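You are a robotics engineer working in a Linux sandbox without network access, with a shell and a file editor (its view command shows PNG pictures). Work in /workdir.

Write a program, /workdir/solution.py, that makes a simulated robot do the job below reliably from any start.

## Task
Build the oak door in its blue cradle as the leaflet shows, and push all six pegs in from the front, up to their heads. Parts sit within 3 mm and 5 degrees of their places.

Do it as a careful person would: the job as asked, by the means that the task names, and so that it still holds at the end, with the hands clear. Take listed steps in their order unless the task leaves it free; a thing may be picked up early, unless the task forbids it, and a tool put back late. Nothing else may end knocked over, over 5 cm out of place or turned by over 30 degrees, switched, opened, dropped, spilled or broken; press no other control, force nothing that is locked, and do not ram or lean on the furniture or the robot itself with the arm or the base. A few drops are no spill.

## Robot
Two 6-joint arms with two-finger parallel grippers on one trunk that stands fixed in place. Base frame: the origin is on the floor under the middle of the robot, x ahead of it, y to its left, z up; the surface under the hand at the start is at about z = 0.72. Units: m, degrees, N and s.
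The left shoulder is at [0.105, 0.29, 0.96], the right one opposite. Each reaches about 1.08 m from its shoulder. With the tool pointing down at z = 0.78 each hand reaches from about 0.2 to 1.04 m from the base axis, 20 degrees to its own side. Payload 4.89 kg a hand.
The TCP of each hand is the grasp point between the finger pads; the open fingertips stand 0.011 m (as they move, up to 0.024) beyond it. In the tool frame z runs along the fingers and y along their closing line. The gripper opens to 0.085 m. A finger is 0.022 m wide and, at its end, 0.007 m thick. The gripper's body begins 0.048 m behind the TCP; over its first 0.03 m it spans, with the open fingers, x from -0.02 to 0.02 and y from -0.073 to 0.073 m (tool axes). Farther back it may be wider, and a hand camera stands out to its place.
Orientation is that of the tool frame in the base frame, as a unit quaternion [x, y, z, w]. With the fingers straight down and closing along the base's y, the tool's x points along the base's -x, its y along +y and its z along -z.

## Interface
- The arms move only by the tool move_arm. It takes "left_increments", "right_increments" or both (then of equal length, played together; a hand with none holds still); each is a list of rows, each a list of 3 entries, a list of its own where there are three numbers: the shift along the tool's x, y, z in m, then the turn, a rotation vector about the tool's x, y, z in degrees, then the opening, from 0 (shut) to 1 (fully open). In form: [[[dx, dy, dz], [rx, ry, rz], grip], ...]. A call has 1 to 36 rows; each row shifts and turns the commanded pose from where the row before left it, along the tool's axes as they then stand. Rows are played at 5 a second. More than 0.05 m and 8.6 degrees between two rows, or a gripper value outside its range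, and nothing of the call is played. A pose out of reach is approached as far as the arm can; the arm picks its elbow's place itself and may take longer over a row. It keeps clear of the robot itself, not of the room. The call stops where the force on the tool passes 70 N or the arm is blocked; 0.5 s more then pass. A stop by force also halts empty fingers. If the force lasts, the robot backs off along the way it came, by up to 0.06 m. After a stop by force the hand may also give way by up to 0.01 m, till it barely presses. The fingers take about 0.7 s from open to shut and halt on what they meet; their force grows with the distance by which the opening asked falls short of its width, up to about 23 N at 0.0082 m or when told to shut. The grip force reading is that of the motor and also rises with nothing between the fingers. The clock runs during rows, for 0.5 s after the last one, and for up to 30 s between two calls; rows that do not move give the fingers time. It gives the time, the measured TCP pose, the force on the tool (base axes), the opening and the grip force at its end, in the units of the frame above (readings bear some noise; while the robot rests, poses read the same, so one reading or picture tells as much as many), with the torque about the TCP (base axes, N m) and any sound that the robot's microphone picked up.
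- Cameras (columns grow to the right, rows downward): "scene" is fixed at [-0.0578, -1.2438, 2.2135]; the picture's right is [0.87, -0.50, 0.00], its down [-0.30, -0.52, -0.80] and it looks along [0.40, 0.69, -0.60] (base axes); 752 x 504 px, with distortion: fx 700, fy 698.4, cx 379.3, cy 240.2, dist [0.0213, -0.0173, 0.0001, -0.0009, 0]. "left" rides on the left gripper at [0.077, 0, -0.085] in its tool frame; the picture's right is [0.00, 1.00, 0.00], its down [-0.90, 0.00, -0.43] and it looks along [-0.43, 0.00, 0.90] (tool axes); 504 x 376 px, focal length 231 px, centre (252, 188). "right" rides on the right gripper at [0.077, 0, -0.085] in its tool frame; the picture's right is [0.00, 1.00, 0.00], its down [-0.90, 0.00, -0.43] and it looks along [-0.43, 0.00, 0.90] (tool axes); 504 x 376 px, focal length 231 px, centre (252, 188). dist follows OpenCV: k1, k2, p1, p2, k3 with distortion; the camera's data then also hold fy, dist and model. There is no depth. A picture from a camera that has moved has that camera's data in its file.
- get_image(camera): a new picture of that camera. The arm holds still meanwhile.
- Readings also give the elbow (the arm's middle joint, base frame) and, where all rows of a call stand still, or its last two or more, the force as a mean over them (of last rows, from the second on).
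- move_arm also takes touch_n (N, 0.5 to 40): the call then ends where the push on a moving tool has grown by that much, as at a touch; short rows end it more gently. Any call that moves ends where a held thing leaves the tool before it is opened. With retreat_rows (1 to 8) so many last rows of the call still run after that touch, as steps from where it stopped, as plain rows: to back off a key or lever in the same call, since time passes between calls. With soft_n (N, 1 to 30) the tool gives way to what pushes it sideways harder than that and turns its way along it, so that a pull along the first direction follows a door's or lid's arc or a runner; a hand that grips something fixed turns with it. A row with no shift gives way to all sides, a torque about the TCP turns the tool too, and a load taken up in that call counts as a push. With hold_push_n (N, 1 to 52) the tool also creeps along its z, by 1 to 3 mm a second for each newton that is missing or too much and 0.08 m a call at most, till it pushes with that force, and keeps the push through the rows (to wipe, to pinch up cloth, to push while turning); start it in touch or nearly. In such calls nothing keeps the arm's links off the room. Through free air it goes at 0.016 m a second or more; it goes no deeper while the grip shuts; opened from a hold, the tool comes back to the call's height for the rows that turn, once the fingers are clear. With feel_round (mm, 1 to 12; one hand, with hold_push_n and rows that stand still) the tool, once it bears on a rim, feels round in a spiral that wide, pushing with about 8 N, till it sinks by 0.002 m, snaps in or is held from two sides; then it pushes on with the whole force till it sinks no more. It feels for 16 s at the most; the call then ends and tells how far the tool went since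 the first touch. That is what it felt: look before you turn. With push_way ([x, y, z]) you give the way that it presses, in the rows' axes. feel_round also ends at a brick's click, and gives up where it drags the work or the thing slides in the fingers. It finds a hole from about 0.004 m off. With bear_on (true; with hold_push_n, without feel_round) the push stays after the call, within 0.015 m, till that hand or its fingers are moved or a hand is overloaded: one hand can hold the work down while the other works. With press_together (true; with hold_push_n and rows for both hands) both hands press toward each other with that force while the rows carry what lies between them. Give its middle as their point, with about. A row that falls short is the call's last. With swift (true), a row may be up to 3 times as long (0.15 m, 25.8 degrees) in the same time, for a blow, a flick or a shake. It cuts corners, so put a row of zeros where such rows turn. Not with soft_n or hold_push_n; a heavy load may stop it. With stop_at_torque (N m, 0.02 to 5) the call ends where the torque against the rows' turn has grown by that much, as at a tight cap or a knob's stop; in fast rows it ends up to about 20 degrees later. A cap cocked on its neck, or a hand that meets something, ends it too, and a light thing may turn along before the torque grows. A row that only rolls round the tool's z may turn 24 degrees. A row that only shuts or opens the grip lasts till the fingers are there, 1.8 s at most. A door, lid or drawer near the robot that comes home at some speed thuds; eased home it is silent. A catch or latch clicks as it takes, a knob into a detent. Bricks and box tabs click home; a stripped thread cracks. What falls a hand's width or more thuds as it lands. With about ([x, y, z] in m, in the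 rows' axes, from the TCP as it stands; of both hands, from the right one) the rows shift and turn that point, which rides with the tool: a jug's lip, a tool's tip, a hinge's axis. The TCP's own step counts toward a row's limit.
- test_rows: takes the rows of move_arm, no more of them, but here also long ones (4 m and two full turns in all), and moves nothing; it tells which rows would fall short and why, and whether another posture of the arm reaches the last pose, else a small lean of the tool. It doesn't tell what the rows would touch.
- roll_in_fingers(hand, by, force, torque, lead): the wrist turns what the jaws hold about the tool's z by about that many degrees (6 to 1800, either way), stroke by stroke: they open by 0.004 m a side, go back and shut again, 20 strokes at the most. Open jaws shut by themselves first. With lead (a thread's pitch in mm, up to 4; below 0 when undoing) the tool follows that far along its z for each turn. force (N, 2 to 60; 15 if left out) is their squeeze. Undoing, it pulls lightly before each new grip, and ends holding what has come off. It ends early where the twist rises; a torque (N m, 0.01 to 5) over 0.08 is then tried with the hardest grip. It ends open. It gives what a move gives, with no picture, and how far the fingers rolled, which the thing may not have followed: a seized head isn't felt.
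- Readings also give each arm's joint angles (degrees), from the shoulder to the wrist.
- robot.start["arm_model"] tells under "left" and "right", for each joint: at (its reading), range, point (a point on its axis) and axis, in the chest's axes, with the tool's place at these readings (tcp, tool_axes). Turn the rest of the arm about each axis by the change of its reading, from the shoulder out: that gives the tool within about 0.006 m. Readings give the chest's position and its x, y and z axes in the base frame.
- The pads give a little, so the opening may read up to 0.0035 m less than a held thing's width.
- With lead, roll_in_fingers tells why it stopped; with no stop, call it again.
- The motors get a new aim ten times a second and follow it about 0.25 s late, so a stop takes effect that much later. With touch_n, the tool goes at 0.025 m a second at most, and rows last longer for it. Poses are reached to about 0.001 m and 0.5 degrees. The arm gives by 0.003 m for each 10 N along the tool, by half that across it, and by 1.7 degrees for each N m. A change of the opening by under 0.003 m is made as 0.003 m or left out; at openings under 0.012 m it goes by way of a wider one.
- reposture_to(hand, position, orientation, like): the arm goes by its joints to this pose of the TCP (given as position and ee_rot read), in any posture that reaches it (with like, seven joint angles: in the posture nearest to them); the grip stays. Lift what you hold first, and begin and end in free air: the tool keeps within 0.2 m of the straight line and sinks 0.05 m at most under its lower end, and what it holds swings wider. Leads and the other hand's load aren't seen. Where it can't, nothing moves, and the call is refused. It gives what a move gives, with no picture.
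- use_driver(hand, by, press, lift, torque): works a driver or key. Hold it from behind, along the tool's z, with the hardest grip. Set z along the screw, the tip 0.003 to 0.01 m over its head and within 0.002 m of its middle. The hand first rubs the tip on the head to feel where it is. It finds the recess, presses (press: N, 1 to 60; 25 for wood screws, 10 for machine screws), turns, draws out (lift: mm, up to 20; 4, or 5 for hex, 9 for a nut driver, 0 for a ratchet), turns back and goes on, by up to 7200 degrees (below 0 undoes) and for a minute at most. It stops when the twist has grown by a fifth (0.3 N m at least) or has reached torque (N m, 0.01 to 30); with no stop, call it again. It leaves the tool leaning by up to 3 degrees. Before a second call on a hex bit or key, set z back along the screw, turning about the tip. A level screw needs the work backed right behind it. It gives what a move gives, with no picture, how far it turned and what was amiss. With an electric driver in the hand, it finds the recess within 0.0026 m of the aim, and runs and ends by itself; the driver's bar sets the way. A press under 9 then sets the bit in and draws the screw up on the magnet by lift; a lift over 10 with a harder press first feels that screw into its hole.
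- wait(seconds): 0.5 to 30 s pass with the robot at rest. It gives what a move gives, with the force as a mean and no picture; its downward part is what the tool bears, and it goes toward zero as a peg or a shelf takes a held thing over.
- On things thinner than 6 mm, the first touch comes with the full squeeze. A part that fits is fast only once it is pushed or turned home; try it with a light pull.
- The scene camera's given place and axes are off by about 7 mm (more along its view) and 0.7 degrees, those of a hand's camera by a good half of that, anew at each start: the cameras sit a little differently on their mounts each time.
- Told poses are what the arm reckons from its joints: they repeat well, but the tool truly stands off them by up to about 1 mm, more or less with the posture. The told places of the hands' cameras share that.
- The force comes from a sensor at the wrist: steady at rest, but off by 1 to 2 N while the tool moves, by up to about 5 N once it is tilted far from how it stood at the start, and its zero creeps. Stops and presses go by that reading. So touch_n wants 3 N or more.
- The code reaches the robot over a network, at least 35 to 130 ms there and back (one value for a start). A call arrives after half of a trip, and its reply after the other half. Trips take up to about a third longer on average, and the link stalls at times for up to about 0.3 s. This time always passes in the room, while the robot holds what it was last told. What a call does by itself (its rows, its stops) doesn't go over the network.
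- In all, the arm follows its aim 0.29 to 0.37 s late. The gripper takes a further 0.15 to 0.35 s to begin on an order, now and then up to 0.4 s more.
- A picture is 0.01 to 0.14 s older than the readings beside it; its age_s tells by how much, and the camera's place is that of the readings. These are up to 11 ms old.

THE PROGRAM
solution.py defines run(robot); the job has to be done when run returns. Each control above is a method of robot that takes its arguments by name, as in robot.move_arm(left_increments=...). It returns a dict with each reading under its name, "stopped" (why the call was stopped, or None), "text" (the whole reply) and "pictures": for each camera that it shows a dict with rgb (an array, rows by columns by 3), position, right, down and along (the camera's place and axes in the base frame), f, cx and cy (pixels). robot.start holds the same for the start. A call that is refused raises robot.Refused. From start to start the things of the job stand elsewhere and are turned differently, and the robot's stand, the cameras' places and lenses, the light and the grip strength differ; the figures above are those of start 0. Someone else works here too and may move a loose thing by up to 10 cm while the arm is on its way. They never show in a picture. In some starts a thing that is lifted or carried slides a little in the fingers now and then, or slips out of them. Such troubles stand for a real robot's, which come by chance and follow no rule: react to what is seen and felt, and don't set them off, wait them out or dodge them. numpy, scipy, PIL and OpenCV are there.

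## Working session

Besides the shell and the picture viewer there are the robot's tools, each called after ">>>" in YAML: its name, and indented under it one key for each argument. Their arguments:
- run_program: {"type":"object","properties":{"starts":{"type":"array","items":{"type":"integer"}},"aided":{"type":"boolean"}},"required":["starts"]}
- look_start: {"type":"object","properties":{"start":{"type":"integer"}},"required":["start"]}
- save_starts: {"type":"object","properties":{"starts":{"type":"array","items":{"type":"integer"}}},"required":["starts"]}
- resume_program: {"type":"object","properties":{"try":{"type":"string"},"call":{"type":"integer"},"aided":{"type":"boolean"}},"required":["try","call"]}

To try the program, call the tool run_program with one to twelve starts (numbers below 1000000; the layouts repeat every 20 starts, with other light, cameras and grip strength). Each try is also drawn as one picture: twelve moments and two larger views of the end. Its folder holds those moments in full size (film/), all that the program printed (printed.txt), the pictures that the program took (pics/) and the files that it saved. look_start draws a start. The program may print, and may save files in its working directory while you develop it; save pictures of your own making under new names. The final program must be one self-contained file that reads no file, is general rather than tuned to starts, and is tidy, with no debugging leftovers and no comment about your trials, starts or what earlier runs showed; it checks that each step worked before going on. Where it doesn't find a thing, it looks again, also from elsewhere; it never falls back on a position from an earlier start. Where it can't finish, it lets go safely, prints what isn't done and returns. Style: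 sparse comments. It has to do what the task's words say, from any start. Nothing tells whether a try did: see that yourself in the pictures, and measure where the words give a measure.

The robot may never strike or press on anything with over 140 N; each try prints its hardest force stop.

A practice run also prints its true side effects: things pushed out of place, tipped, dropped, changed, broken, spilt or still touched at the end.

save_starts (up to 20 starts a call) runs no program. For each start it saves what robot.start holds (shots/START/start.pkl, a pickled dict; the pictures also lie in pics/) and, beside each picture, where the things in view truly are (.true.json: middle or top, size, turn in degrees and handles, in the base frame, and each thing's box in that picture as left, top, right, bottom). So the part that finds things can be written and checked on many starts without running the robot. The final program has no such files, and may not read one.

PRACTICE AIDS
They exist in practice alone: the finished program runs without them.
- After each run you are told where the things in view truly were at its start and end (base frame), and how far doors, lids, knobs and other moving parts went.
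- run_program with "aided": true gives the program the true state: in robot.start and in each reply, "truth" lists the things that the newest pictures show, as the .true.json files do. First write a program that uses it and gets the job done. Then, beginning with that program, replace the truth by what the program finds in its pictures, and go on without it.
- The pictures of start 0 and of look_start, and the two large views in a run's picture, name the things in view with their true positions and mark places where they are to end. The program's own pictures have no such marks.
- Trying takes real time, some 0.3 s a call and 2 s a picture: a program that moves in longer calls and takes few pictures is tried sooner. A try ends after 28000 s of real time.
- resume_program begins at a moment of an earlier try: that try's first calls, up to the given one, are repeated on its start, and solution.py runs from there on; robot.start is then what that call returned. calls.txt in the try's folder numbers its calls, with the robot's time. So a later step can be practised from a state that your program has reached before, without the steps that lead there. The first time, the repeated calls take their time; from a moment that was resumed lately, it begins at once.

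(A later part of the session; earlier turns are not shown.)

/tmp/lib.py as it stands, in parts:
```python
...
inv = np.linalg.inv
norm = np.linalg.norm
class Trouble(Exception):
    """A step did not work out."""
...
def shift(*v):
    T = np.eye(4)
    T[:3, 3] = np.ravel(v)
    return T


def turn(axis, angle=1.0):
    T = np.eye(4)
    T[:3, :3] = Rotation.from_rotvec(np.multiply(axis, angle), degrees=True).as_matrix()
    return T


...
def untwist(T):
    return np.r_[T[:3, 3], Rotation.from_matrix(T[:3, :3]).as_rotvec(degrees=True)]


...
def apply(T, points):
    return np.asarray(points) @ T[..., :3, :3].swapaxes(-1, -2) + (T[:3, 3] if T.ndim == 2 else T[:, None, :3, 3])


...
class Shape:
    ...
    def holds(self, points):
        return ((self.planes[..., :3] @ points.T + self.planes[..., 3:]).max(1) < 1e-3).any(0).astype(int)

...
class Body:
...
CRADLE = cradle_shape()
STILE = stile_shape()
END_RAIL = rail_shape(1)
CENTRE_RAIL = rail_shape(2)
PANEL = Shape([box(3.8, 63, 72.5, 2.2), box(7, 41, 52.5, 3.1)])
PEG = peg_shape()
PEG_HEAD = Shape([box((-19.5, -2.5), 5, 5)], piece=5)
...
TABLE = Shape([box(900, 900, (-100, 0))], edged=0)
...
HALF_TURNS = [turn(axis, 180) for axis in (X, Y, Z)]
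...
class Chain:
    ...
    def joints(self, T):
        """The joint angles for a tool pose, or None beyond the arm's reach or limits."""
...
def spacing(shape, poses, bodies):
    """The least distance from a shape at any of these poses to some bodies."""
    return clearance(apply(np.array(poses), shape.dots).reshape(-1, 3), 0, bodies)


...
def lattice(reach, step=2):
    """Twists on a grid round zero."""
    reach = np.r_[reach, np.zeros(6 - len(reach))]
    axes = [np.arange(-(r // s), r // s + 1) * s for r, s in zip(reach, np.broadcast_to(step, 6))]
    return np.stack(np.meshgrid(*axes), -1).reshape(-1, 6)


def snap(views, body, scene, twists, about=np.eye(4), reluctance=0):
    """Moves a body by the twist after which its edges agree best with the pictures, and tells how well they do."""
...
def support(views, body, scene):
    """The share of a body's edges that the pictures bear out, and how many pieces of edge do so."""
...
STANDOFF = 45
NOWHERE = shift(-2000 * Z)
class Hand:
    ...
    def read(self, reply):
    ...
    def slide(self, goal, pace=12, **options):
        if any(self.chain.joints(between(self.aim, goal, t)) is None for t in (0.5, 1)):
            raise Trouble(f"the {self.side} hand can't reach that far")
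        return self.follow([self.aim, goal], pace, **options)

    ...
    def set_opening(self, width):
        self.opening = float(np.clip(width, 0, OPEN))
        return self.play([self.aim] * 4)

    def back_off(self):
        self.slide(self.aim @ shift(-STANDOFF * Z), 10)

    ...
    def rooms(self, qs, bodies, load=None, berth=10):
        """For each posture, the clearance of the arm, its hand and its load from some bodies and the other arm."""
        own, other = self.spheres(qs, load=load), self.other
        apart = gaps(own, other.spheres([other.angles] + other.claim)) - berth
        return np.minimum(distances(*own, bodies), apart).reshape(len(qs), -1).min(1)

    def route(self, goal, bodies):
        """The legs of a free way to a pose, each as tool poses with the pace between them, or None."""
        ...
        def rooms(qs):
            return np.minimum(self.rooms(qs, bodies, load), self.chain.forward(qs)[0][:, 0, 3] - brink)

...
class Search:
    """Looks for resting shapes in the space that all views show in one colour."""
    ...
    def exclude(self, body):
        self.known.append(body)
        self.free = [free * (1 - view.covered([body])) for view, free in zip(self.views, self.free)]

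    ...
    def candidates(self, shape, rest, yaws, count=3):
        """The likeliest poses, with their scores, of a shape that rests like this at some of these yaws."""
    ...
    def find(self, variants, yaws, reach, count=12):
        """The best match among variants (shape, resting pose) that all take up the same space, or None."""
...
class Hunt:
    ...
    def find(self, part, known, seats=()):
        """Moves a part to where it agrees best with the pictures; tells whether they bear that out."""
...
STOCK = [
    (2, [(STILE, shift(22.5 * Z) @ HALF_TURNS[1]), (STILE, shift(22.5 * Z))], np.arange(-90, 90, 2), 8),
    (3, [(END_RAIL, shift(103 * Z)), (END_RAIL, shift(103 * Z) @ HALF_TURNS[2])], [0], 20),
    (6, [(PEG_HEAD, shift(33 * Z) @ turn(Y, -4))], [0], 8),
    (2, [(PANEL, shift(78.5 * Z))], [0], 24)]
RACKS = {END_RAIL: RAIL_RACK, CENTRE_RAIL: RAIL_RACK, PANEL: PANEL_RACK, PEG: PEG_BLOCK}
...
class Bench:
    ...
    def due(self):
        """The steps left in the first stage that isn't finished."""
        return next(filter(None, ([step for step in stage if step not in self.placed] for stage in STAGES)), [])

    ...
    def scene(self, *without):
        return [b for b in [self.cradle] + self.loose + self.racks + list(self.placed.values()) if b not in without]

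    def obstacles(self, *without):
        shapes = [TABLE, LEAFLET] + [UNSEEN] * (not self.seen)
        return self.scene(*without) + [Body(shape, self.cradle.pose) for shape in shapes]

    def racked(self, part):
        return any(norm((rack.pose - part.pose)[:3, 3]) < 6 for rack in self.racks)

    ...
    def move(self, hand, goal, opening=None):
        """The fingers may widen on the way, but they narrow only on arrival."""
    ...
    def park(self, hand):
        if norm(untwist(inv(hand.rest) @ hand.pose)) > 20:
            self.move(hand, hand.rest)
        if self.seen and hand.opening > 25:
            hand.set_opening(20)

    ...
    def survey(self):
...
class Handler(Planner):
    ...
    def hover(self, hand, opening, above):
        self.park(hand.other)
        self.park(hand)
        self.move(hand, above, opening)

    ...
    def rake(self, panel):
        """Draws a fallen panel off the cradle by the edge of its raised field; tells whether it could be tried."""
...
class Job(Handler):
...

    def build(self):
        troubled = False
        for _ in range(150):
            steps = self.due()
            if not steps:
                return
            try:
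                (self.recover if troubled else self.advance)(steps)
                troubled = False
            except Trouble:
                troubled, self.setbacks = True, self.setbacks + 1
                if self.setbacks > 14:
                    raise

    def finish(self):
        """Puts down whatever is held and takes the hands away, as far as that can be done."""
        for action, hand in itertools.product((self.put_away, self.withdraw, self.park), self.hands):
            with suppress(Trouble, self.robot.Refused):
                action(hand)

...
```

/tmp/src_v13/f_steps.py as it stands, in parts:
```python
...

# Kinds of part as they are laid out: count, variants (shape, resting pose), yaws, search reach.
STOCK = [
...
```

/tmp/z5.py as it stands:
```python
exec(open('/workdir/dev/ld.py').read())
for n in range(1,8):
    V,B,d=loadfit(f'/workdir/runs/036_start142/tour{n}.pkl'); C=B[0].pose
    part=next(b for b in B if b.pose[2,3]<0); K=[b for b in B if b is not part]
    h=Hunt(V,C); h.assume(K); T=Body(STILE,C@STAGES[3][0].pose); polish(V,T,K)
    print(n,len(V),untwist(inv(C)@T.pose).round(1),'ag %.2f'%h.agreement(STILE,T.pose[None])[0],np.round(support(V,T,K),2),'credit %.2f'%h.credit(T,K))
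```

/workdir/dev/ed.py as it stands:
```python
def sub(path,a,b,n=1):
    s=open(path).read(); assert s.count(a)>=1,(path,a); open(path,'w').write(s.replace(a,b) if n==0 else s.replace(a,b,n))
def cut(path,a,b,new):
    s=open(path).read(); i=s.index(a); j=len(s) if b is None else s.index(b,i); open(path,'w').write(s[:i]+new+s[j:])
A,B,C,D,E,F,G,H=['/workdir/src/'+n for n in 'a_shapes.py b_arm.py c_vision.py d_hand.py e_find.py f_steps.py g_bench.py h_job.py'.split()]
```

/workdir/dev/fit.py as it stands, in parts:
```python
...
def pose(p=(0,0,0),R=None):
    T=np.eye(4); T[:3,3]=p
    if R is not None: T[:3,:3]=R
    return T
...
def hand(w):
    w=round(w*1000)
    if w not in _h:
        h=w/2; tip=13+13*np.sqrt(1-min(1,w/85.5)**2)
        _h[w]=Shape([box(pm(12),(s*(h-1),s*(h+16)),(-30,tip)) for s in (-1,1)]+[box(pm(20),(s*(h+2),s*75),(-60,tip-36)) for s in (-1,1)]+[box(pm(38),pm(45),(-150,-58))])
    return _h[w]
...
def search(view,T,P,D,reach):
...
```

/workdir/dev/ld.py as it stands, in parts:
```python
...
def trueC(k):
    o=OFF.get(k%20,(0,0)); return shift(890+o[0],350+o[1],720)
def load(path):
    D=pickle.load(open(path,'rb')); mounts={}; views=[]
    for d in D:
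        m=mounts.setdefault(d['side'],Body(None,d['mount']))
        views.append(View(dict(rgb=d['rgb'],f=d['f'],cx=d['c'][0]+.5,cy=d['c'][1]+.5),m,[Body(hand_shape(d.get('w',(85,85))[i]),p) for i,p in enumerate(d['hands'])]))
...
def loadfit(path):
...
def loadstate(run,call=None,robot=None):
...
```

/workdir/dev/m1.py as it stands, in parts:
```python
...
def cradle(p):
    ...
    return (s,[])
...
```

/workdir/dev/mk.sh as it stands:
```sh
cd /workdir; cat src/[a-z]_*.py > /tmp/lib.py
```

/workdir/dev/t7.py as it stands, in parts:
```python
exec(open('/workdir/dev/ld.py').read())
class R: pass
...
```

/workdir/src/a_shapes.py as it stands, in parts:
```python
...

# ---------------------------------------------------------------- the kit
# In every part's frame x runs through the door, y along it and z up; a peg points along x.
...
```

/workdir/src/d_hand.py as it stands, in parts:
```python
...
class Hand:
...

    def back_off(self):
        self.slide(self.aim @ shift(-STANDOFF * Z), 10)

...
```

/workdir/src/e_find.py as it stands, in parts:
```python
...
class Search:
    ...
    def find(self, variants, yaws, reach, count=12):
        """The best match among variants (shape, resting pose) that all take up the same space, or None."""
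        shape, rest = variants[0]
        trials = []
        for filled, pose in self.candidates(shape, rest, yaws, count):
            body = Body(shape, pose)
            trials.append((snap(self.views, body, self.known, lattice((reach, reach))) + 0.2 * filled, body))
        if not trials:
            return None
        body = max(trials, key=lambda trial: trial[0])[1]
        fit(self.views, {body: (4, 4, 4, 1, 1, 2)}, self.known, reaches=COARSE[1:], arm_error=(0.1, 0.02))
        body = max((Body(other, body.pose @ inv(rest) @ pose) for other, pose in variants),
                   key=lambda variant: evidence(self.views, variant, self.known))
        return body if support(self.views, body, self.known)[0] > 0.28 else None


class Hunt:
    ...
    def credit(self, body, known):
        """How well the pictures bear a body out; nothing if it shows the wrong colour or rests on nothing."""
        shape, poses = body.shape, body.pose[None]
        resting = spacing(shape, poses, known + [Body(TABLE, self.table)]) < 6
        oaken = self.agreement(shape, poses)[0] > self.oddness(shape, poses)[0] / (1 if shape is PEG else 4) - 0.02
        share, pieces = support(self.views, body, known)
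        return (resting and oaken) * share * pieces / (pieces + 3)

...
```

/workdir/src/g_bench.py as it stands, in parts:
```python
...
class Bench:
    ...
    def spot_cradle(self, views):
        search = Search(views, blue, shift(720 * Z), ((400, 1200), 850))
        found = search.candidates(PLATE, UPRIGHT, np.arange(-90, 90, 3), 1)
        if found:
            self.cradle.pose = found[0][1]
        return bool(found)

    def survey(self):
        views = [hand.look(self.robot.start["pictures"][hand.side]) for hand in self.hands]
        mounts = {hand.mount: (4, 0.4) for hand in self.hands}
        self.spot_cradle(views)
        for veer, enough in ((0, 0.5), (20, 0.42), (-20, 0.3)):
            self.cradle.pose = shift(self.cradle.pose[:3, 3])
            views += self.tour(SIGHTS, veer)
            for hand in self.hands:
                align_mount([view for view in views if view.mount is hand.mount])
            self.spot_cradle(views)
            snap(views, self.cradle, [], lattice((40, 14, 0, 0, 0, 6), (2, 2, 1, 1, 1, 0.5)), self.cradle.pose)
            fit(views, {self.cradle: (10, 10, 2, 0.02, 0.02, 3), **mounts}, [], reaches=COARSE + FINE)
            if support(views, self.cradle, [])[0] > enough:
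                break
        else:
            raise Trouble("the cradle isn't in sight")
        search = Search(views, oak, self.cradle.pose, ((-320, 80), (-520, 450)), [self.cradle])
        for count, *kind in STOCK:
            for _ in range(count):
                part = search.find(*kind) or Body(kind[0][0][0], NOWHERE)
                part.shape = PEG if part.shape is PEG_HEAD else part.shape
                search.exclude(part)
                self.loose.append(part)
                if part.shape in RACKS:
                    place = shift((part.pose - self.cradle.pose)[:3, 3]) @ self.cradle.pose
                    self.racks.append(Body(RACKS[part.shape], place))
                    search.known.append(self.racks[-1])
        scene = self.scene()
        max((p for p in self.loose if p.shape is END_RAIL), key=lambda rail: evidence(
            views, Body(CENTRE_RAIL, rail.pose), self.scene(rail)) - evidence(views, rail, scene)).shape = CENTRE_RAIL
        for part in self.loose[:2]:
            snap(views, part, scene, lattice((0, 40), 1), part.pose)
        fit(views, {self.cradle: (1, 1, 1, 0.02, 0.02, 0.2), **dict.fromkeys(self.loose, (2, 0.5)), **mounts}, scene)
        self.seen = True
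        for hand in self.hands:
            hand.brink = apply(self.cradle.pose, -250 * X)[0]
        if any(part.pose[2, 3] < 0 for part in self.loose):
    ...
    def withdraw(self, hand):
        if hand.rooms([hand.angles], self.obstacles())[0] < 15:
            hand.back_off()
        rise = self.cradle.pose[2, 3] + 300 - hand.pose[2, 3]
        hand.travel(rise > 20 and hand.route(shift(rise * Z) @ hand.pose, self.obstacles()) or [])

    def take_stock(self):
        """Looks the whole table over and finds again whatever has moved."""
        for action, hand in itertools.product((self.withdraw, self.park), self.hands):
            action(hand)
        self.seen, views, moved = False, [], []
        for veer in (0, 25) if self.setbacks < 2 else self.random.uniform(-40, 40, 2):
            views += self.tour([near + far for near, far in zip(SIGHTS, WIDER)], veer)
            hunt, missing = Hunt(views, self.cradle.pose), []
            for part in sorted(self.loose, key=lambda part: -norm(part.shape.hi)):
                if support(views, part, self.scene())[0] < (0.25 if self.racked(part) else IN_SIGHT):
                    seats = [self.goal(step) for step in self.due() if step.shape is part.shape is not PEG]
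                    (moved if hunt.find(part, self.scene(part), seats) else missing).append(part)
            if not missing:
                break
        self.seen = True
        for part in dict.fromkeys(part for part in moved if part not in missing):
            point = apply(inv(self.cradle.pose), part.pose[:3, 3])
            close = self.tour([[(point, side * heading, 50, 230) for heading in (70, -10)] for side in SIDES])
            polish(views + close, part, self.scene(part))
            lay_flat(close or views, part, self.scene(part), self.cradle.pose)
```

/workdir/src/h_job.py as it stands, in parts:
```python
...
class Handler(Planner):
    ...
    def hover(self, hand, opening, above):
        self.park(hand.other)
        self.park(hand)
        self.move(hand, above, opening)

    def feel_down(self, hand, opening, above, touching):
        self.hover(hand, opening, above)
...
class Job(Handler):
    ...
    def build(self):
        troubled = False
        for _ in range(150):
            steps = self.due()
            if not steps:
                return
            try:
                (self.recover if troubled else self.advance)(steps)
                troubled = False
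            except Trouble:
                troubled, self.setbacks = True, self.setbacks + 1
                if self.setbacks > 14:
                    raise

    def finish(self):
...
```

```bash
cd /workdir && sed -n 2044,2058p runs/039_start186/log.txt | sed 's/\[ */[/g; s/  */ /g; s/\. / /g; s/\.\]/]/g' | cut -c1-200; cat > /tmp/z6.py <<'EOF'
exec(open('/workdir/dev/ld.py').read())
job=loadstate('039_start187'); C=job.cradle.pose
for h in job.hands: h.pose=h.aim=h.rest; h.angles=h.chain.joints(h.rest)
panel=next(p for p in job.loose if p.shape is PANEL)
def fd(hand,opening,above,touching):
    for w in (19.6,1):
        hand.opening=hand.width=w
        print(hand.side,'opening',w,'room at goal',hand.rooms([hand.chain.joints(above)],job.obstacles()).round(1),'route',hand.route(above,job.obstacles()) is not None, untwist(inv(C)@above).round(0))
    raise SystemExit
job.feel_down=fd; job.rake(panel)
EOF
python3 /tmp/z6.py; cat > /tmp/z7.py <<'EOF'
exec(open('/workdir/dev/ld.py').read())
V,B,d=loadfit('/workdir/runs/039_start186/tour1.pkl'); print(len(V))
st=pickle.load(open(sorted(glob.glob('/workdir/runs/039_start186/state0*.pkl'))[0],'rb')); C=np.array(st['cradle'])
for v,e in zip(V,d['views']): v.mount.pose=np.array(st['hands'][e['side']]['mount'])
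cr=Body(CRADLE,C); search=Search(V,oak,C,((-320,80),(-520,450)),[cr])
for count,*kind in STOCK:
    for _ in range(count):
        if kind[0][0][0] is PEG_HEAD:
            for f,p in search.candidates(*kind[0][0],[0],12):
                b=Body(PEG_HEAD,p); s=snap(V,b,search.known,lattice((8,8))); print('      ',untwist(inv(C)@b.pose)[:3].round(0),'fill %.2f snap %.2f'%(f,s)) if _==4 else 0
        part=search.find(*kind); print(untwist(inv(C)@part.pose).round(0),np.round(support(V,part,search.known),2))
        part.shape=PEG if part.shape is PEG_HEAD else part.shape; search.exclude(part)
        if part.shape in RACKS: search.known.append(Body(RACKS[part.shape],shift((part.pose-C)[:3,3])@C))
EOF
python3 /tmp/z7.py
```

```text
 shove -> True
 free_up -> True
== free_up real 8062s
== shove real 8062s
 #2560 t6942 r n16 at [-109.8 -271.4 417.8] err [0.7 -0.3 1 ] 0.2° F [-0.2 -0.8 0.2] w0.0 
 #2561 t6946 r n16 at [-459.6 -638.8 391.1] err [-0.3 0.8 0.8] 0.3° F [0.3 -0.5 1 ] w0.0 
 #2562 t6950 l n18 at [-13.1 227.2 77.9] err [0 -0.9 0.3] 0.3° F [-0.1 1.3 0.5] w0.0 
 #2563 t6954 l n13 at [-13 228.8 27.8] err [0.1 0.7 0.2] 0.4° F [-0.6 1.6 0.5] w0.0 {'touch_n': 5} 
 #2564 t6955 l n46 at [-18.3 225.6 27.9] err [118.6 121.2 0.3] 0.6° F [-0.9 3.8 0.1] w0.0 {'touch_n': 12} stopped in row 5 (left hand): the force on the tool changed by as much as was asked; the c
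== take_stock real 8072s
 #2565 t6956 l n7 at [-18.3 225.8 33 ] err [12 0.4 -38.3] 0.1° F [-0.3 2.1 -0.6] w0.0 stopped in row 3 (left hand): the force on the tool passed its limit at 70 N (the readings
 #2566 t6960 l n13 at [-18.9 355.9 183.5] err [-1 0.3 -0.1] 0.2° F [-0.5 1.4 0.1] w0.0 
 #2567 t6962 l n7 at [-18.4 225.2 299.3] err [-0.1 -0.6 -0.7] 0.1° F [-0.2 1.3 0.4] w0.0 
 #2568 t6966 l n16 at [-459.8 240.4 390.5] err [0.2 -0 0.2] 0.3° F [-0.2 0.6 -0.4] w0.0 
 #2569 t6970 l n13 at [-162.6 380.7 329.1] err [-0.2 -0 -0.4] 0.4° F [-1.5 0.7 1.2] w0.0 
left opening 19.6 room at goal [-2.8] route False [-55.  73.  76. 108. 106.  33.]
left opening 1 room at goal [5.] route True [-55.  73.  76. 108. 106.  33.]
8
[-66.  -4.  23.   0.  -0.  -3.] [  0.75 681.73]
[-235.   12.   24.   -8. -180.   -0.] [  0.72 304.53]
[-80. 290. 103.  -0.   0.  -0.] [  0.72 320.72]
[ 20. 290. 103.   0.   0.  -0.] [  0.75 271.41]
[-180.  290.  104.    0.    0.   -0.] [  0.7  261.69]
[-149. -273.   34.   -0.   -4.    0.] [ 0.68 38.62]
[-150. -235.   34.    0.   -4.    0.] [ 0.66 36.77]
[-149. -311.   34.    0.   -4.   -0.] [ 0.63 33.96]
[-149. -425.   33.   -0.   -4.    0.] [ 0.73 22.56]
       [-152. -386.   33.] fill 0.45 snap 0.25
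       [-152. -348.   33.] fill 0.43 snap 0.25
       [ -52. -274.   33.] fill 0.16 snap 0.03
       [-304. -500.   33.] fill 0.13 snap 0.09
       [ -52. -370.   33.] fill 0.09 snap 0.05
       [ -32. -346.   33.] fill 0.09 snap 0.03
       [ 16. 318.  33.] fill 0.07 snap 0.16
       [-182.  320.   33.] fill 0.06 snap 0.10
       [  50. -390.   33.] fill 0.06 snap 0.04
       [  24. -356.   33.] fill 0.06 snap 0.00
       [-280. -484.   33.] fill 0.06 snap 0.08
       [ -56. -302.   33.] fill 0.05 snap 0.00
[-149. -387.   34.   -0.   -4.    0.] [ 0.67 21.39]
[-149. -349.   34.   -0.   -4.    0.] [ 0.63 20.95]
[ -50. -320.   79.   -0.   -0.   -0.] [  0.54 413.65]
[  30. -320.   79.   -0.   -0.   -0.] [  0.52 260.61]
```

>>> save_starts:
  starts: [186]

```text
shots/186: start.pkl, pics/000_scene.true.json, pics/000_right.true.json, pics/000_left.true.json
```

```bash
cd /workdir && cat > /tmp/z8.py <<'EOF'
exec(open('/workdir/dev/ld.py').read())
class R: pass
r=R(); r.start=pickle.load(open('/workdir/shots/186/start.pkl','rb')); job=Job(r)
V,B,d=loadfit('/workdir/runs/039_start186/tour1.pkl')
for v,e in zip(V,d['views']): v.mount=job.hands[e['side']].mount
job.tour=lambda *a:V
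_f=Search.find; n=[0]
def f(self,variants,yaws,reach,count=12):
    C=self.table
    if variants[0][0] is PEG_HEAD:
        n[0]+=1
        if n[0]==5 and len(sys.argv)>1:
            for fl,p in self.candidates(*variants[0],[0],12):
                b=Body(PEG_HEAD,p); s=snap(self.views,b,self.known,lattice((8,8))); print('      ',untwist(inv(C)@b.pose)[:3].round(0),'fill %.2f snap %.2f'%(fl,s),np.round(support(self.views,b,self.known),2))
    b=_f(self,variants,yaws,reach,count); print(b and (untwist(inv(C)@b.pose).round(0),np.round(support(self.views,b,self.known),2))); return b
Search.find=f
job.survey(); print([ (untwist(inv(job.cradle.pose)@p.pose)[:3].round(0).tolist(), round(support(V,p,job.scene())[0],2)) for p in job.loose])
EOF
python3 /tmp/z8.py 1
```

```text
(array([-66.,  -4.,  23.,   0.,   0.,  -3.]), array([  0.76, 886.67]))
(array([-235.,   12.,   23.,   -8., -180.,   -0.]), array([  0.76, 439.27]))
(array([-80., 290., 103.,   0.,  -0.,  -0.]), array([  0.72, 342.24]))
(array([-180.,  290.,  104.,    0.,   -0.,   -0.]), array([  0.7 , 324.15]))
(array([ 20., 290., 103.,   0.,   0.,  -0.]), array([  0.74, 289.88]))
(array([-149., -235.,   33.,    0.,   -4.,    0.]), array([ 0.68, 46.33]))
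(array([-149., -273.,   34.,    0.,   -4.,    0.]), array([ 0.68, 43.05]))
(array([-149., -425.,   34.,    0.,   -4.,    0.]), array([ 0.74, 26.27]))
(array([-149., -311.,   34.,    0.,   -4.,    0.]), array([ 0.62, 36.49]))
       [-152. -386.   33.] fill 0.47 snap 0.27 [ 0.35 12.94]
       [-152. -348.   33.] fill 0.44 snap 0.26 [ 0.34 12.45]
       [ -52. -276.   33.] fill 0.18 snap 0.04 [ 0.21 10.87]
       [ -52. -364.   33.] fill 0.10 snap 0.04 [ 0.2  10.48]
       [ -32. -346.   33.] fill 0.09 snap 0.04 [0.11 5.06]
       [ -56. -302.   33.] fill 0.08 snap 0.00 [0.16 8.49]
       [ 16. 318.  33.] fill 0.07 snap 0.16 [0.28 2.93]
       [-182.  322.   33.] fill 0.06 snap 0.10 [0.27 1.81]
       [  24. -356.   33.] fill 0.05 snap -0.00 [0.16 6.58]
       [-226.  -46.   33.] fill 0.04 snap 0.37 [0.45 2.28]
(array([-227.,  -46.,   33.,   -0.,   -4.,    0.]), array([0.38, 0.82]))
(array([-149., -387.,   34.,   -0.,   -4.,    0.]), array([ 0.64, 23.69]))
(array([ -50., -320.,   79.,   -0.,   -0.,   -0.]), array([  0.54, 482.14]))
(array([  30., -320.,   79.,   -0.,    0.,   -0.]), array([  0.53, 327.58]))
[([-66.0, -4.0, 23.0], np.float64(0.78)), ([-235.0, 12.0, 23.0], np.float64(0.75)), ([-80.0, 290.0, 103.0], np.float64(0.76)), ([-180.0, 290.0, 103.0], np.float64(0.73)), ([20.0, 290.0, 103.0], np.float64(0.79)), ([-149.0, -235.0, 33.0], np.float64(0.68)), ([-149.0, -273.0, 34.0], np.float64(0.7)), ([-149.0, -425.0, 33.0], np.float64(0.72)), ([-149.0, -311.0, 34.0], np.float64(0.64)), ([-227.0, -46.0, 33.0], np.float64(0.28)), ([-149.0, -387.0, 34.0], np.float64(0.65)), ([-50.0, -320.0, 79.0], np.float64(0.59)), ([30.0, -320.0, 79.0], np.float64(0.54))]
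```

```bash
cd /workdir && cat > /tmp/e1.py <<'EOF'
exec(open('/workdir/dev/ed.py').read())
sub(A,"""# ---------------------------------------------------------------- the kit""","""def buried(body, bodies):
    \"\"\"Whether most of a body would lie inside others.\"\"\"
    dots = apply(body.pose, body.shape.dots)
    return np.mean(sum(other.shape.holds(apply(inv(other.pose), dots)) for other in bodies) > 0) > 0.5


# ---------------------------------------------------------------- the kit""")
sub(E,"""            trials.append((snap(self.views, body, self.known, lattice((reach, reach))) + 0.2 * filled, body))
""","""            score = snap(self.views, body, self.known, lattice((reach, reach), 2 if reach > 8 else 1)) + 0.4 * filled
            trials += [] if buried(body, self.known) else [(score, body)]
""")
sub(E,"""        return body if support(self.views, body, self.known)[0] > 0.28 else None
""","""        share, pieces = support(self.views, body, self.known)
        return body if share > 0.28 and pieces > 5 else None
""")
sub(E,"""        resting = spacing(shape, poses, known + [Body(TABLE, self.table)]) < 6
""","""        resting = spacing(shape, poses, known + [Body(TABLE, self.table)]) < 6 and not buried(body, known)
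""")
cut(F,"# Kinds of part as they are laid out","RACKS =","""# How each kind of part is laid out: variants (shape, resting pose), yaws, search reach.
STANDING_RAIL = [(END_RAIL, shift(103 * Z)), (END_RAIL, shift(103 * Z) @ HALF_TURNS[2])], [0], 20
STOCK = {
    STILE: ([(STILE, shift(22.5 * Z) @ HALF_TURNS[1]), (STILE, shift(22.5 * Z))], np.arange(-90, 90, 2), 8),
    END_RAIL: STANDING_RAIL,
    CENTRE_RAIL: STANDING_RAIL,
    PEG: ([(PEG_HEAD, shift(33 * Z) @ turn(Y, -4))], [0], 8),
    PANEL: ([(PANEL, shift(78.5 * Z))], [0], 24)}
""")
cut(G,"        search = Search(views, oak, self.cradle.pose","        scene = self.scene()\n","""        self.loose = [Body(shape, NOWHERE) for shape in [STILE] * 2 + [END_RAIL] * 3 + [PEG] * 6 + [PANEL] * 2]
        self.spot_stock(views, self.loose)
""")
sub(G,"""    def survey(self):
""","""    def spot_stock(self, views, parts):
        \"\"\"Looks for parts that stand as they were laid out, and notes what holds them.\"\"\"
        search = Search(views, oak, self.cradle.pose, ((-320, 80), (-520, 450)), self.scene(*parts, *self.racks))
        search.known += self.racks
        for part in parts:
            found = search.find(*STOCK[part.shape])
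            if found:
                part.pose = found.pose
                search.exclude(part)
            if found and part.shape in RACKS and not self.racked(part):
                place = shift((part.pose - self.cradle.pose)[:3, 3]) @ self.cradle.pose
                self.racks.append(Body(RACKS[part.shape], place))
                search.known.append(self.racks[-1])

    def survey(self):
""")
sub(G,"""            if not missing:
                break
        self.seen = True
""","""            if not missing:
                break
        else:
            self.spot_stock(views, missing)
        self.seen = True
""")
sub(G,"""[0] < 15:
            hand.back_off()""","""[0] < 15:
            hand.back_off(touch_n=15)""")
sub(D,"""    def back_off(self):
        self.slide(self.aim @ shift(-STANDOFF * Z), 10)""","""    def back_off(self, **options):
        self.slide(self.aim @ shift(-STANDOFF * Z), 10, **options)""")
sub(H,"""        self.park(hand)
        self.move(hand, above, opening)
""","""        self.park(hand)
        hand.set_opening(opening)
        self.move(hand, above)
""")
sub(H,"""        if found:
            hand, (above, start, _, end) = found
            self.hover(hand, 0, above)
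""","""        if found:
            hand, (above, start, _, end) = found
            self.setbacks += 1
            self.hover(hand, 0, above)
""")
sub(H,"""            if not steps:
                return
            try:""","""            if not steps:
                return
            if self.setbacks > 14:
                raise Trouble(f"too many setbacks with the {steps[0].name}")
            try:""")
sub(H,"""                troubled, self.setbacks = True, self.setbacks + 1
                if self.setbacks > 14:
                    raise
""","""                troubled, self.setbacks = True, self.setbacks + 1
""")
EOF
python3 /tmp/e1.py; sh dev/mk.sh; awk 'length>120{print FILENAME": "FNR": "length}' src/*.py; python3 /tmp/z8.py | tail -1; grep -n -B6 "no free way" runs/039_start193/log.txt | sed 's/\[ */[/g; s/  */ /g; s/\. / /g; s/\.\]/]/g' | cut -c1-150 | head -16
```

```text
[([-66.0, -4.0, 23.0], np.float64(0.78)), ([-235.0, 12.0, 23.0], np.float64(0.75)), ([-80.0, 290.0, 103.0], np.float64(0.76)), ([-180.0, 290.0, 103.0], np.float64(0.73)), ([20.0, 290.0, 103.0], np.float64(0.79)), ([-149.0, -235.0, 33.0], np.float64(0.68)), ([-149.0, -273.0, 34.0], np.float64(0.7)), ([-149.0, -311.0, 34.0], np.float64(0.64)), ([-149.0, -425.0, 33.0], np.float64(0.71)), ([-149.0, -387.0, 34.0], np.float64(0.65)), ([-149.0, -349.0, 34.0], np.float64(0.6)), ([-50.0, -320.0, 79.0], np.float64(0.59)), ([30.0, -320.0, 79.0], np.float64(0.54))]
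234- #238 t584 r n4 at [-206.1 132.9 73.7] err [-0.3 0.2 0.2] 1.2° F [-2 1.3 3 ] w9.9 
235- #239 t589 r n15 at [-205.7 133.4 149.9] err [0.1 0.7 -0.5] 0.4° F [-2.5 0.9 -1.2] w7.7 {'touch_n': 20} 
236-== hand_over real 1022s
237- #240 t593 r n13 at [-231.4 103.8 412 ] err [-0.5 1.3 -0.8] 0.1° F [-2.5 0.9 -0.2] w7.7 
238- #241 t598 r n19 at [-210.5 -221.1 245.7] err [0.3 -0.1 0.8] 0.4° F [-1.5 -0.1 0.2] w7.7 
239-== pick panel left giver cost 3.1 w14 z [-0.49 -0.85 -0.21] cam [0.11 0.18 -0.98] real 1028s
240:!! TROUBLE the left hand has no free way
--
244- fit021 panel [-170.2 -150.3 302.1 88.6 -24.1 -23 ] moved [0.2 0.8 0.3 0 0 0 ] sup [[0.41, 37.17], [0.54, 111.93]]
245-== hand_over real 1045s
246- #245 t613 l n17 at [-509.9 290.6 391.3] err [0.6 0.8 0.5] 0.3° F [0 0.1 0.1] w28.2 
247- #246 t615 l n4 at [-509.8 290.7 391.2] err [0.2 0.3 0 ] 0.1° F [-0.1 -0.3 -0.2] w19.8 
248- #247 t616 r n3 at [-211 -222.4 245.6] err [0.1 -0.6 0.6] 0.1° F [-1.1 0.3 0.3] w7.7 
249-== pick panel left giver cost 3.1 w14 z [-0.49 -0.85 -0.21] cam [0.1 0.18 -0.98] real 1049s
250:!! TROUBLE the left hand has no free way
```

>>> save_starts:
  starts: [172,173,174,175,176,177,178,179,180,181,182,183,184,185,187,188,189,190,191,193]

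```text
shots/172: start.pkl, pics/000_scene.true.json, pics/000_right.true.json, pics/000_left.true.json
shots/173: start.pkl, pics/000_scene.true.json, pics/000_right.true.json, pics/000_left.true.json
shots/174: start.pkl, pics/000_scene.true.json, pics/000_right.true.json, pics/000_left.true.json
shots/175: start.pkl, pics/000_scene.true.json, pics/000_right.true.json, pics/000_left.true.json
shots/176: start.pkl, pics/000_scene.true.json, pics/000_right.true.json, pics/000_left.true.json
shots/177: start.pkl, pics/000_scene.true.json, pics/000_right.true.json, pics/000_left.true.json
shots/178: start.pkl, pics/000_scene.true.json, pics/000_right.true.json, pics/000_left.true.json
shots/179: start.pkl, pics/000_scene.true.json, pics/000_right.true.json, pics/000_left.true.json
shots/180: start.pkl, pics/000_scene.true.json, pics/000_right.true.json, pics/000_left.true.json
shots/181: start.pkl, pics/000_scene.true.json, pics/000_right.true.json, pics/000_left.true.json
shots/182: start.pkl, pics/000_scene.true.json, pics/000_right.true.json, pics/000_left.true.json
shots/183: start.pkl, pics/000_scene.true.json, pics/000_right.true.json, pics/000_left.true.json
shots/184: start.pkl, pics/000_scene.true.json, pics/000_right.true.json, pics/000_left.true.json
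shots/185: start.pkl, pics/000_scene.true.json, pics/000_right.true.json, pics/000_left.true.json
shots/187: start.pkl, pics/000_scene.true.json, pics/000_right.true.json, pics/000_left.true.json
shots/188: start.pkl, pics/000_scene.true.json, pics/000_right.true.json, pics/000_left.true.json
shots/189: start.pkl, pics/000_scene.true.json, pics/000_right.true.json, pics/000_left.true.json
shots/190: start.pkl, pics/000_scene.true.json, pics/000_right.true.json, pics/000_left.true.json
shots/191: start.pkl, pics/000_scene.true.json, pics/000_right.true.json, pics/000_left.true.json
shots/193: start.pkl, pics/000_scene.true.json, pics/000_right.true.json, pics/000_left.true.json
```

```bash
cd /workdir && cat > /tmp/e1.py <<'EOF'
exec(open('/workdir/dev/ed.py').read())
cut(H,"    def build(self):","    def finish(self):","""    def build(self):
        trouble = None
        for _ in range(150):
            steps = self.due()
            if not steps:
                return
            if self.setbacks > 14:
                raise trouble or Trouble(f"nothing that was tried brought the {steps[0].name} to its place")
            try:
                (self.recover if trouble else self.advance)(steps)
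                trouble = None
            except Trouble as setback:
                trouble, self.setbacks = setback, self.setbacks + 1

""")
EOF
python3 /tmp/e1.py; sh dev/mk.sh; cat > /tmp/z9.py <<'EOF'
exec(open('/workdir/dev/ld.py').read())
class R: pass
runs=sorted(glob.glob('/workdir/runs/038_*')+glob.glob('/workdir/runs/039_*'))
for run in runs[int(sys.argv[1])::2]:
    k=int(run.split('start')[1])
    if not os.path.exists(f'/workdir/shots/{k}'): continue
    r=R(); r.start=pickle.load(open(f'/workdir/shots/{k}/start.pkl','rb')); job=Job(r)
    V,B,d=loadfit(run+'/tour1.pkl')
    for v,e in zip(V,d['views']): v.mount=job.hands[e['side']].mount
    job.tour=lambda *a:V; job.take_stock=lambda:print('  TAKE STOCK'); t=time.time(); job.survey(); C=trueC(k)
    P=lambda s:np.array(sorted([apply(inv(C),p.pose[:3,3]) for p in job.loose if p.shape in s],key=lambda p:p[0]*(s[0] is not PEG)+p[1]/9))
    e=[abs(P([PEG])-[(-149,-425+38*i,33) for i in range(6)]).max(),abs(P([END_RAIL,CENTRE_RAIL])-[(-180+100*i,290,103) for i in range(3)]).max(),abs(P([PANEL])-[(-50,-320,78.5),(30,-320,78.5)]).max()]
    old=pickle.load(open(sorted(glob.glob(run+'/state0*.pkl'))[0],'rb'))['loose']
    es=max(min(abs(p.pose-np.array(q)).max() for n,q in old[:2]) for p in job.loose[:2])
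    print(k,np.round(e,1),'stiles %.1f'%es,'centre x',P([CENTRE_RAIL])[0,0].round(),'racks',len(job.racks),'least pieces %.0f'%min(support(V,p,job.scene())[1] for p in job.loose),'%.0fs'%(time.time()-t),flush=True)
EOF
export OMP_NUM_THREADS=1 OPENBLAS_NUM_THREADS=1; (timeout 560 python3 /tmp/z9.py 0 > /tmp/o0 2>&1 & timeout 560 python3 /tmp/z9.py 1 > /tmp/o1 2>&1; wait); cat /tmp/o0 /tmp/o1 | sort
```

```text
172 [0.6 0.9 0.7] stiles 0.0 centre x 21.0 racks 11 least pieces 21 16s
173 [0.8 1.1 0.8] stiles 0.0 centre x 21.0 racks 11 least pieces 10 16s
174 [0.7 0.7 0.5] stiles 0.0 centre x 20.0 racks 11 least pieces 8 16s
175 [0.5 0.2 0.3] stiles 0.0 centre x 20.0 racks 11 least pieces 25 16s
176 [0.5 0.6 0.8] stiles 0.0 centre x 20.0 racks 11 least pieces 17 16s
177 [1.  1.3 1.2] stiles 0.0 centre x 21.0 racks 11 least pieces 19 16s
178 [1.5 1.4 1. ] stiles 0.0 centre x 19.0 racks 11 least pieces 20 17s
179 [0.8 1.3 1.2] stiles 0.0 centre x 21.0 racks 11 least pieces 23 17s
180 [0.6 0.8 0.7] stiles 0.0 centre x 20.0 racks 11 least pieces 18 18s
181 [0.6 0.7 0.7] stiles 0.0 centre x 21.0 racks 11 least pieces 29 18s
182 [1.  1.2 0.5] stiles 0.0 centre x 20.0 racks 11 least pieces 13 18s
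183 [0.7 0.5 0.5] stiles 0.0 centre x 21.0 racks 11 least pieces 17 19s
184 [1.  0.5 1. ] stiles 0.0 centre x 20.0 racks 11 least pieces 29 17s
185 [0.3 0.3 0.6] stiles 0.0 centre x 20.0 racks 11 least pieces 14 18s
186 [0.6 0.8 0.6] stiles 0.0 centre x 20.0 racks 11 least pieces 18 17s
187 [0.7 0.7 0.9] stiles 0.0 centre x 20.0 racks 11 least pieces 15 17s
188 [0.6 0.4 0.6] stiles 0.0 centre x 20.0 racks 11 least pieces 17 16s
189 [0.4 1.1 0.7] stiles 0.0 centre x 21.0 racks 11 least pieces 7 15s
190 [0.8 0.7 0.2] stiles 0.0 centre x 20.0 racks 11 least pieces 16 20s
191 [0.7 0.9 1. ] stiles 0.0 centre x 20.0 racks 11 least pieces 14 19s
193 [0.6 0.6 0.7] stiles 0.0 centre x 21.0 racks 11 least pieces 21 17s
```

```bash
cd /workdir && export OMP_NUM_THREADS=1 OPENBLAS_NUM_THREADS=1; cat > /tmp/z10.py <<'EOF'
exec(open('/workdir/dev/ld.py').read())
run='/workdir/runs/039_start186'
for n in (2,30,60):
    V,B,d=loadfit(f'{run}/tour{n}.pkl'); V2=loadfit(f'{run}/tour{n+1}.pkl')[0]
    job=loadstate('039_start186'); job.cradle=B[0]; job.racks=[b for b in B if b.shape in RACKS.values()]; job.placed={}
    job.loose=[b for b in B[1:] if b not in job.racks]; C=B[0].pose
    pegs=[p for p in job.loose if p.shape is PEG]; part=min(pegs,key=lambda p:norm(apply(inv(C),p.pose[:3,3])[:2]-(-228,-48)) if n<60 else support(V,p,B)[0])
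    a=apply(inv(C),part.pose[:3,3]).round(0); t=time.time(); job.spot_stock(V+V2,[part]); print(n,len(V),len(V2),a,'->',apply(inv(C),part.pose[:3,3]).round(1),job.racked(part),np.round(support(V,part,job.scene()),2),'%.0fs'%(time.time()-t))
    # a peg that really is elsewhere must not be found in the block
    job.loose.append(Body(PEG,NOWHERE)); job.spot_stock(V+V2,job.loose[-1:]); print('    extra peg',apply(inv(C),job.loose[-1].pose[:3,3]).round(0))
    for s in (STILE,END_RAIL,PANEL):
        job.loose.append(Body(s,NOWHERE)); job.spot_stock(V+V2,job.loose[-1:]); print('    extra',apply(inv(C),job.loose[-1].pose[:3,3]).round(0),np.round(support(V+V2,job.loose[-1],job.scene()),2))
EOF
timeout 500 python3 /tmp/z10.py; python3 /tmp/z5.py | head -2
```

```text
2 11 11 [-227.  -46.   33.] -> [-148.8 -348.8   33.6] True [ 0.56 32.77] 2s
    extra peg [ -840.  -200. -2720.]
    extra [ -840.  -200. -2720.] [0. 0.]
    extra [ -840.  -200. -2720.] [0. 0.]
    extra [ -840.  -200. -2720.] [0. 0.]
30 11 11 [-230.  -57.   32.] -> [-148.7 -348.7   33.8] True [ 0.61 17.41] 2s
    extra peg [ -840.  -200. -2720.]
    extra [ -840.  -200. -2720.] [0. 0.]
    extra [ -840.  -200. -2720.] [0. 0.]
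    extra [ -840.  -200. -2720.] [0. 0.]
60 4 11 [  -8. -157.   78.] -> [-149.  -349.2   32.3] True [0. 0.] 1s
    extra peg [ -840.  -200. -2720.]
    extra [ -840.  -200. -2720.] [0. 0.]
    extra [ -840.  -200. -2720.] [0. 0.]
    extra [ -840.  -200. -2720.] [0. 0.]
1 11 [  -0.8   -0.3  248.3 -179.9   -0.     0.1] ag 0.12 [  0.68 239.61] credit 0.67
2 11 [ -1.2   0.  248.7 180.   -0.3   0.2] ag 0.15 [  0.68 228.02] credit 0.67
```

```bash
cd /workdir; ls; wc -l src/*; grep -n "pieces" src/*.py; cat dev/mk.sh; cat dev/res.py
```

```text
dev
log.txt
pics
runs
shots
solution.py
src
start0
v
   248 src/a_shapes.py
   175 src/b_arm.py
   208 src/c_vision.py
   138 src/d_hand.py
   266 src/e_find.py
   181 src/f_steps.py
   182 src/g_bench.py
   615 src/h_job.py
  2013 total
src/a_shapes.py:83:    """A union of convex solids, with its edges cut into short pieces for fitting to pictures."""
src/c_vision.py:200:    """The share of a body's edges that the pictures bear out, and how many pieces of edge do so."""
src/e_find.py:91:        share, pieces = support(self.views, body, self.known)
src/e_find.py:92:        return body if share > 0.28 and pieces > 5 else None
src/e_find.py:178:        share, pieces = support(self.views, body, known)
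src/e_find.py:179:        return (resting and oaken) * share * pieces / (pieces + 3)
cd /workdir; cat src/[a-z]_*.py > /tmp/lib.py
import sys,pickle,subprocess
# res.py RUN CALL [script] : solution.py resumes with the state saved at that call
run,call=sys.argv[1:3]; subprocess.run(['sh','dev/mk.sh'])
st=pickle.load(open(f'runs/{run}/state{int(call):03d}.pkl','rb'))
s=pickle.load(open(f'shots/{int(run.split("start")[1])%20}/start.pkl','rb'))
st['arm_model']=s['arm_model']; st['chest']=list(map(float,s['chest position']))
for h in st['hands']: h['brink']=float(h['brink']); h['opening']=float(h['opening'])
src=open('/tmp/lib.py').read()+open('dev/wrap.py').read()+'\n_ST='+repr(st)+'''
def experiment(job): job.build()
def run(robot):
    spy=Spy(robot); st=_ST; _n["calls"]=st["call"]
    pic=dict(position=[0,0,0],right=X,down=Y,along=Z,rgb=np.zeros(3))
    spy.start={**robot.start,"arm_model":st["arm_model"],"chest position":st["chest"],"pictures":dict(left=pic,right=pic)}
    job=Job(spy); job.seen=True; job.cradle.pose=np.array(st['cradle'])
    mk=lambda L:[Body(globals()[n],np.array(p)) for n,p in L]
    job.loose,job.racks=mk(st['loose']),mk(st['racks']); job.placed={s:Body(s.shape,np.array(st['placed'][s.name])) for s in STEPS if s.name in st['placed']}
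    for h,d in zip(job.hands,st['hands']):
        h.mount.pose=np.array(d['mount']); h.aim=np.array(d['aim']); h.opening=d['opening']; h.brink=d['brink']
        if d['load'] is not None: h.load=job.loose[d['load']]; h.hold=np.array(d['hold'])
    try: experiment(job)
    except Exception: log(traceback.format_exc()); print(traceback.format_exc()[-400:])
    dump_state(job,"state%03d.pkl" % _n["calls"]); log("done real %.0fs call %d" % (time.time() - _n["t0"],_n["calls"]))
'''+(open(sys.argv[3]).read() if len(sys.argv)>3 else '')
open('solution.py','w').write(src); exec(compile(src,'s','exec'),{})
```

```bash
cd /workdir; diff -r /tmp/src_v13 src
```

```text
diff -r /tmp/src_v13/a_shapes.py src/a_shapes.py
173a174,179
> def buried(body, bodies):
>     """Whether most of a body would lie inside others."""
>     dots = apply(body.pose, body.shape.dots)
>     return np.mean(sum(other.shape.holds(apply(inv(other.pose), dots)) for other in bodies) > 0) > 0.5
> 
> 
diff -r /tmp/src_v13/d_hand.py src/d_hand.py
102,103c102,103
<     def back_off(self):
<         self.slide(self.aim @ shift(-STANDOFF * Z), 10)
---
>     def back_off(self, **options):
>         self.slide(self.aim @ shift(-STANDOFF * Z), 10, **options)
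diff -r /tmp/src_v13/e_find.py src/e_find.py
83c83,84
<             trials.append((snap(self.views, body, self.known, lattice((reach, reach))) + 0.2 * filled, body))
---
>             score = snap(self.views, body, self.known, lattice((reach, reach), 2 if reach > 8 else 1)) + 0.4 * filled
>             trials += [] if buried(body, self.known) else [(score, body)]
90c91,92
<         return body if support(self.views, body, self.known)[0] > 0.28 else None
---
>         share, pieces = support(self.views, body, self.known)
>         return body if share > 0.28 and pieces > 5 else None
174c176
<         resting = spacing(shape, poses, known + [Body(TABLE, self.table)]) < 6
---
>         resting = spacing(shape, poses, known + [Body(TABLE, self.table)]) < 6 and not buried(body, known)
diff -r /tmp/src_v13/f_steps.py src/f_steps.py
163,168c163,170
< # Kinds of part as they are laid out: count, variants (shape, resting pose), yaws, search reach.
< STOCK = [
<     (2, [(STILE, shift(22.5 * Z) @ HALF_TURNS[1]), (STILE, shift(22.5 * Z))], np.arange(-90, 90, 2), 8),
<     (3, [(END_RAIL, shift(103 * Z)), (END_RAIL, shift(103 * Z) @ HALF_TURNS[2])], [0], 20),
<     (6, [(PEG_HEAD, shift(33 * Z) @ turn(Y, -4))], [0], 8),
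<     (2, [(PANEL, shift(78.5 * Z))], [0], 24)]
---
> # How each kind of part is laid out: variants (shape, resting pose), yaws, search reach.
> STANDING_RAIL = [(END_RAIL, shift(103 * Z)), (END_RAIL, shift(103 * Z) @ HALF_TURNS[2])], [0], 20
> STOCK = {
>     STILE: ([(STILE, shift(22.5 * Z) @ HALF_TURNS[1]), (STILE, shift(22.5 * Z))], np.arange(-90, 90, 2), 8),
>     END_RAIL: STANDING_RAIL,
>     CENTRE_RAIL: STANDING_RAIL,
>     PEG: ([(PEG_HEAD, shift(33 * Z) @ turn(Y, -4))], [0], 8),
>     PANEL: ([(PANEL, shift(78.5 * Z))], [0], 24)}
diff -r /tmp/src_v13/g_bench.py src/g_bench.py
101a102,115
>     def spot_stock(self, views, parts):
>         """Looks for parts that stand as they were laid out, and notes what holds them."""
>         search = Search(views, oak, self.cradle.pose, ((-320, 80), (-520, 450)), self.scene(*parts, *self.racks))
>         search.known += self.racks
>         for part in parts:
>             found = search.find(*STOCK[part.shape])
>             if found:
>                 part.pose = found.pose
>                 search.exclude(part)
>             if found and part.shape in RACKS and not self.racked(part):
>                 place = shift((part.pose - self.cradle.pose)[:3, 3]) @ self.cradle.pose
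>                 self.racks.append(Body(RACKS[part.shape], place))
>                 search.known.append(self.racks[-1])
> 
118,128c132,133
<         search = Search(views, oak, self.cradle.pose, ((-320, 80), (-520, 450)), [self.cradle])
<         for count, *kind in STOCK:
<             for _ in range(count):
<                 part = search.find(*kind) or Body(kind[0][0][0], NOWHERE)
<                 part.shape = PEG if part.shape is PEG_HEAD else part.shape
<                 search.exclude(part)
<                 self.loose.append(part)
<                 if part.shape in RACKS:
<                     place = shift((part.pose - self.cradle.pose)[:3, 3]) @ self.cradle.pose
<                     self.racks.append(Body(RACKS[part.shape], place))
<                     search.known.append(self.racks[-1])
---
>         self.loose = [Body(shape, NOWHERE) for shape in [STILE] * 2 + [END_RAIL] * 3 + [PEG] * 6 + [PANEL] * 2]
>         self.spot_stock(views, self.loose)
152c157
<             hand.back_off()
---
>             hand.back_off(touch_n=15)
169a175,176
>         else:
>             self.spot_stock(views, missing)
diff -r /tmp/src_v13/h_job.py src/h_job.py
302c302,303
<         self.move(hand, above, opening)
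---
>         hand.set_opening(opening)
>         self.move(hand, above)
315a317
>             self.setbacks += 1
580c582
<         troubled = False
---
>         trouble = None
584a587,588
>             if self.setbacks > 14:
>                 raise trouble or Trouble(f"nothing that was tried brought the {steps[0].name} to its place")
586,591c590,593
<                 (self.recover if troubled else self.advance)(steps)
<                 troubled = False
<             except Trouble:
<                 troubled, self.setbacks = True, self.setbacks + 1
<                 if self.setbacks > 14:
<                     raise
---
>                 (self.recover if trouble else self.advance)(steps)
>                 trouble = None
>             except Trouble as setback:
>                 trouble, self.setbacks = setback, self.setbacks + 1
```

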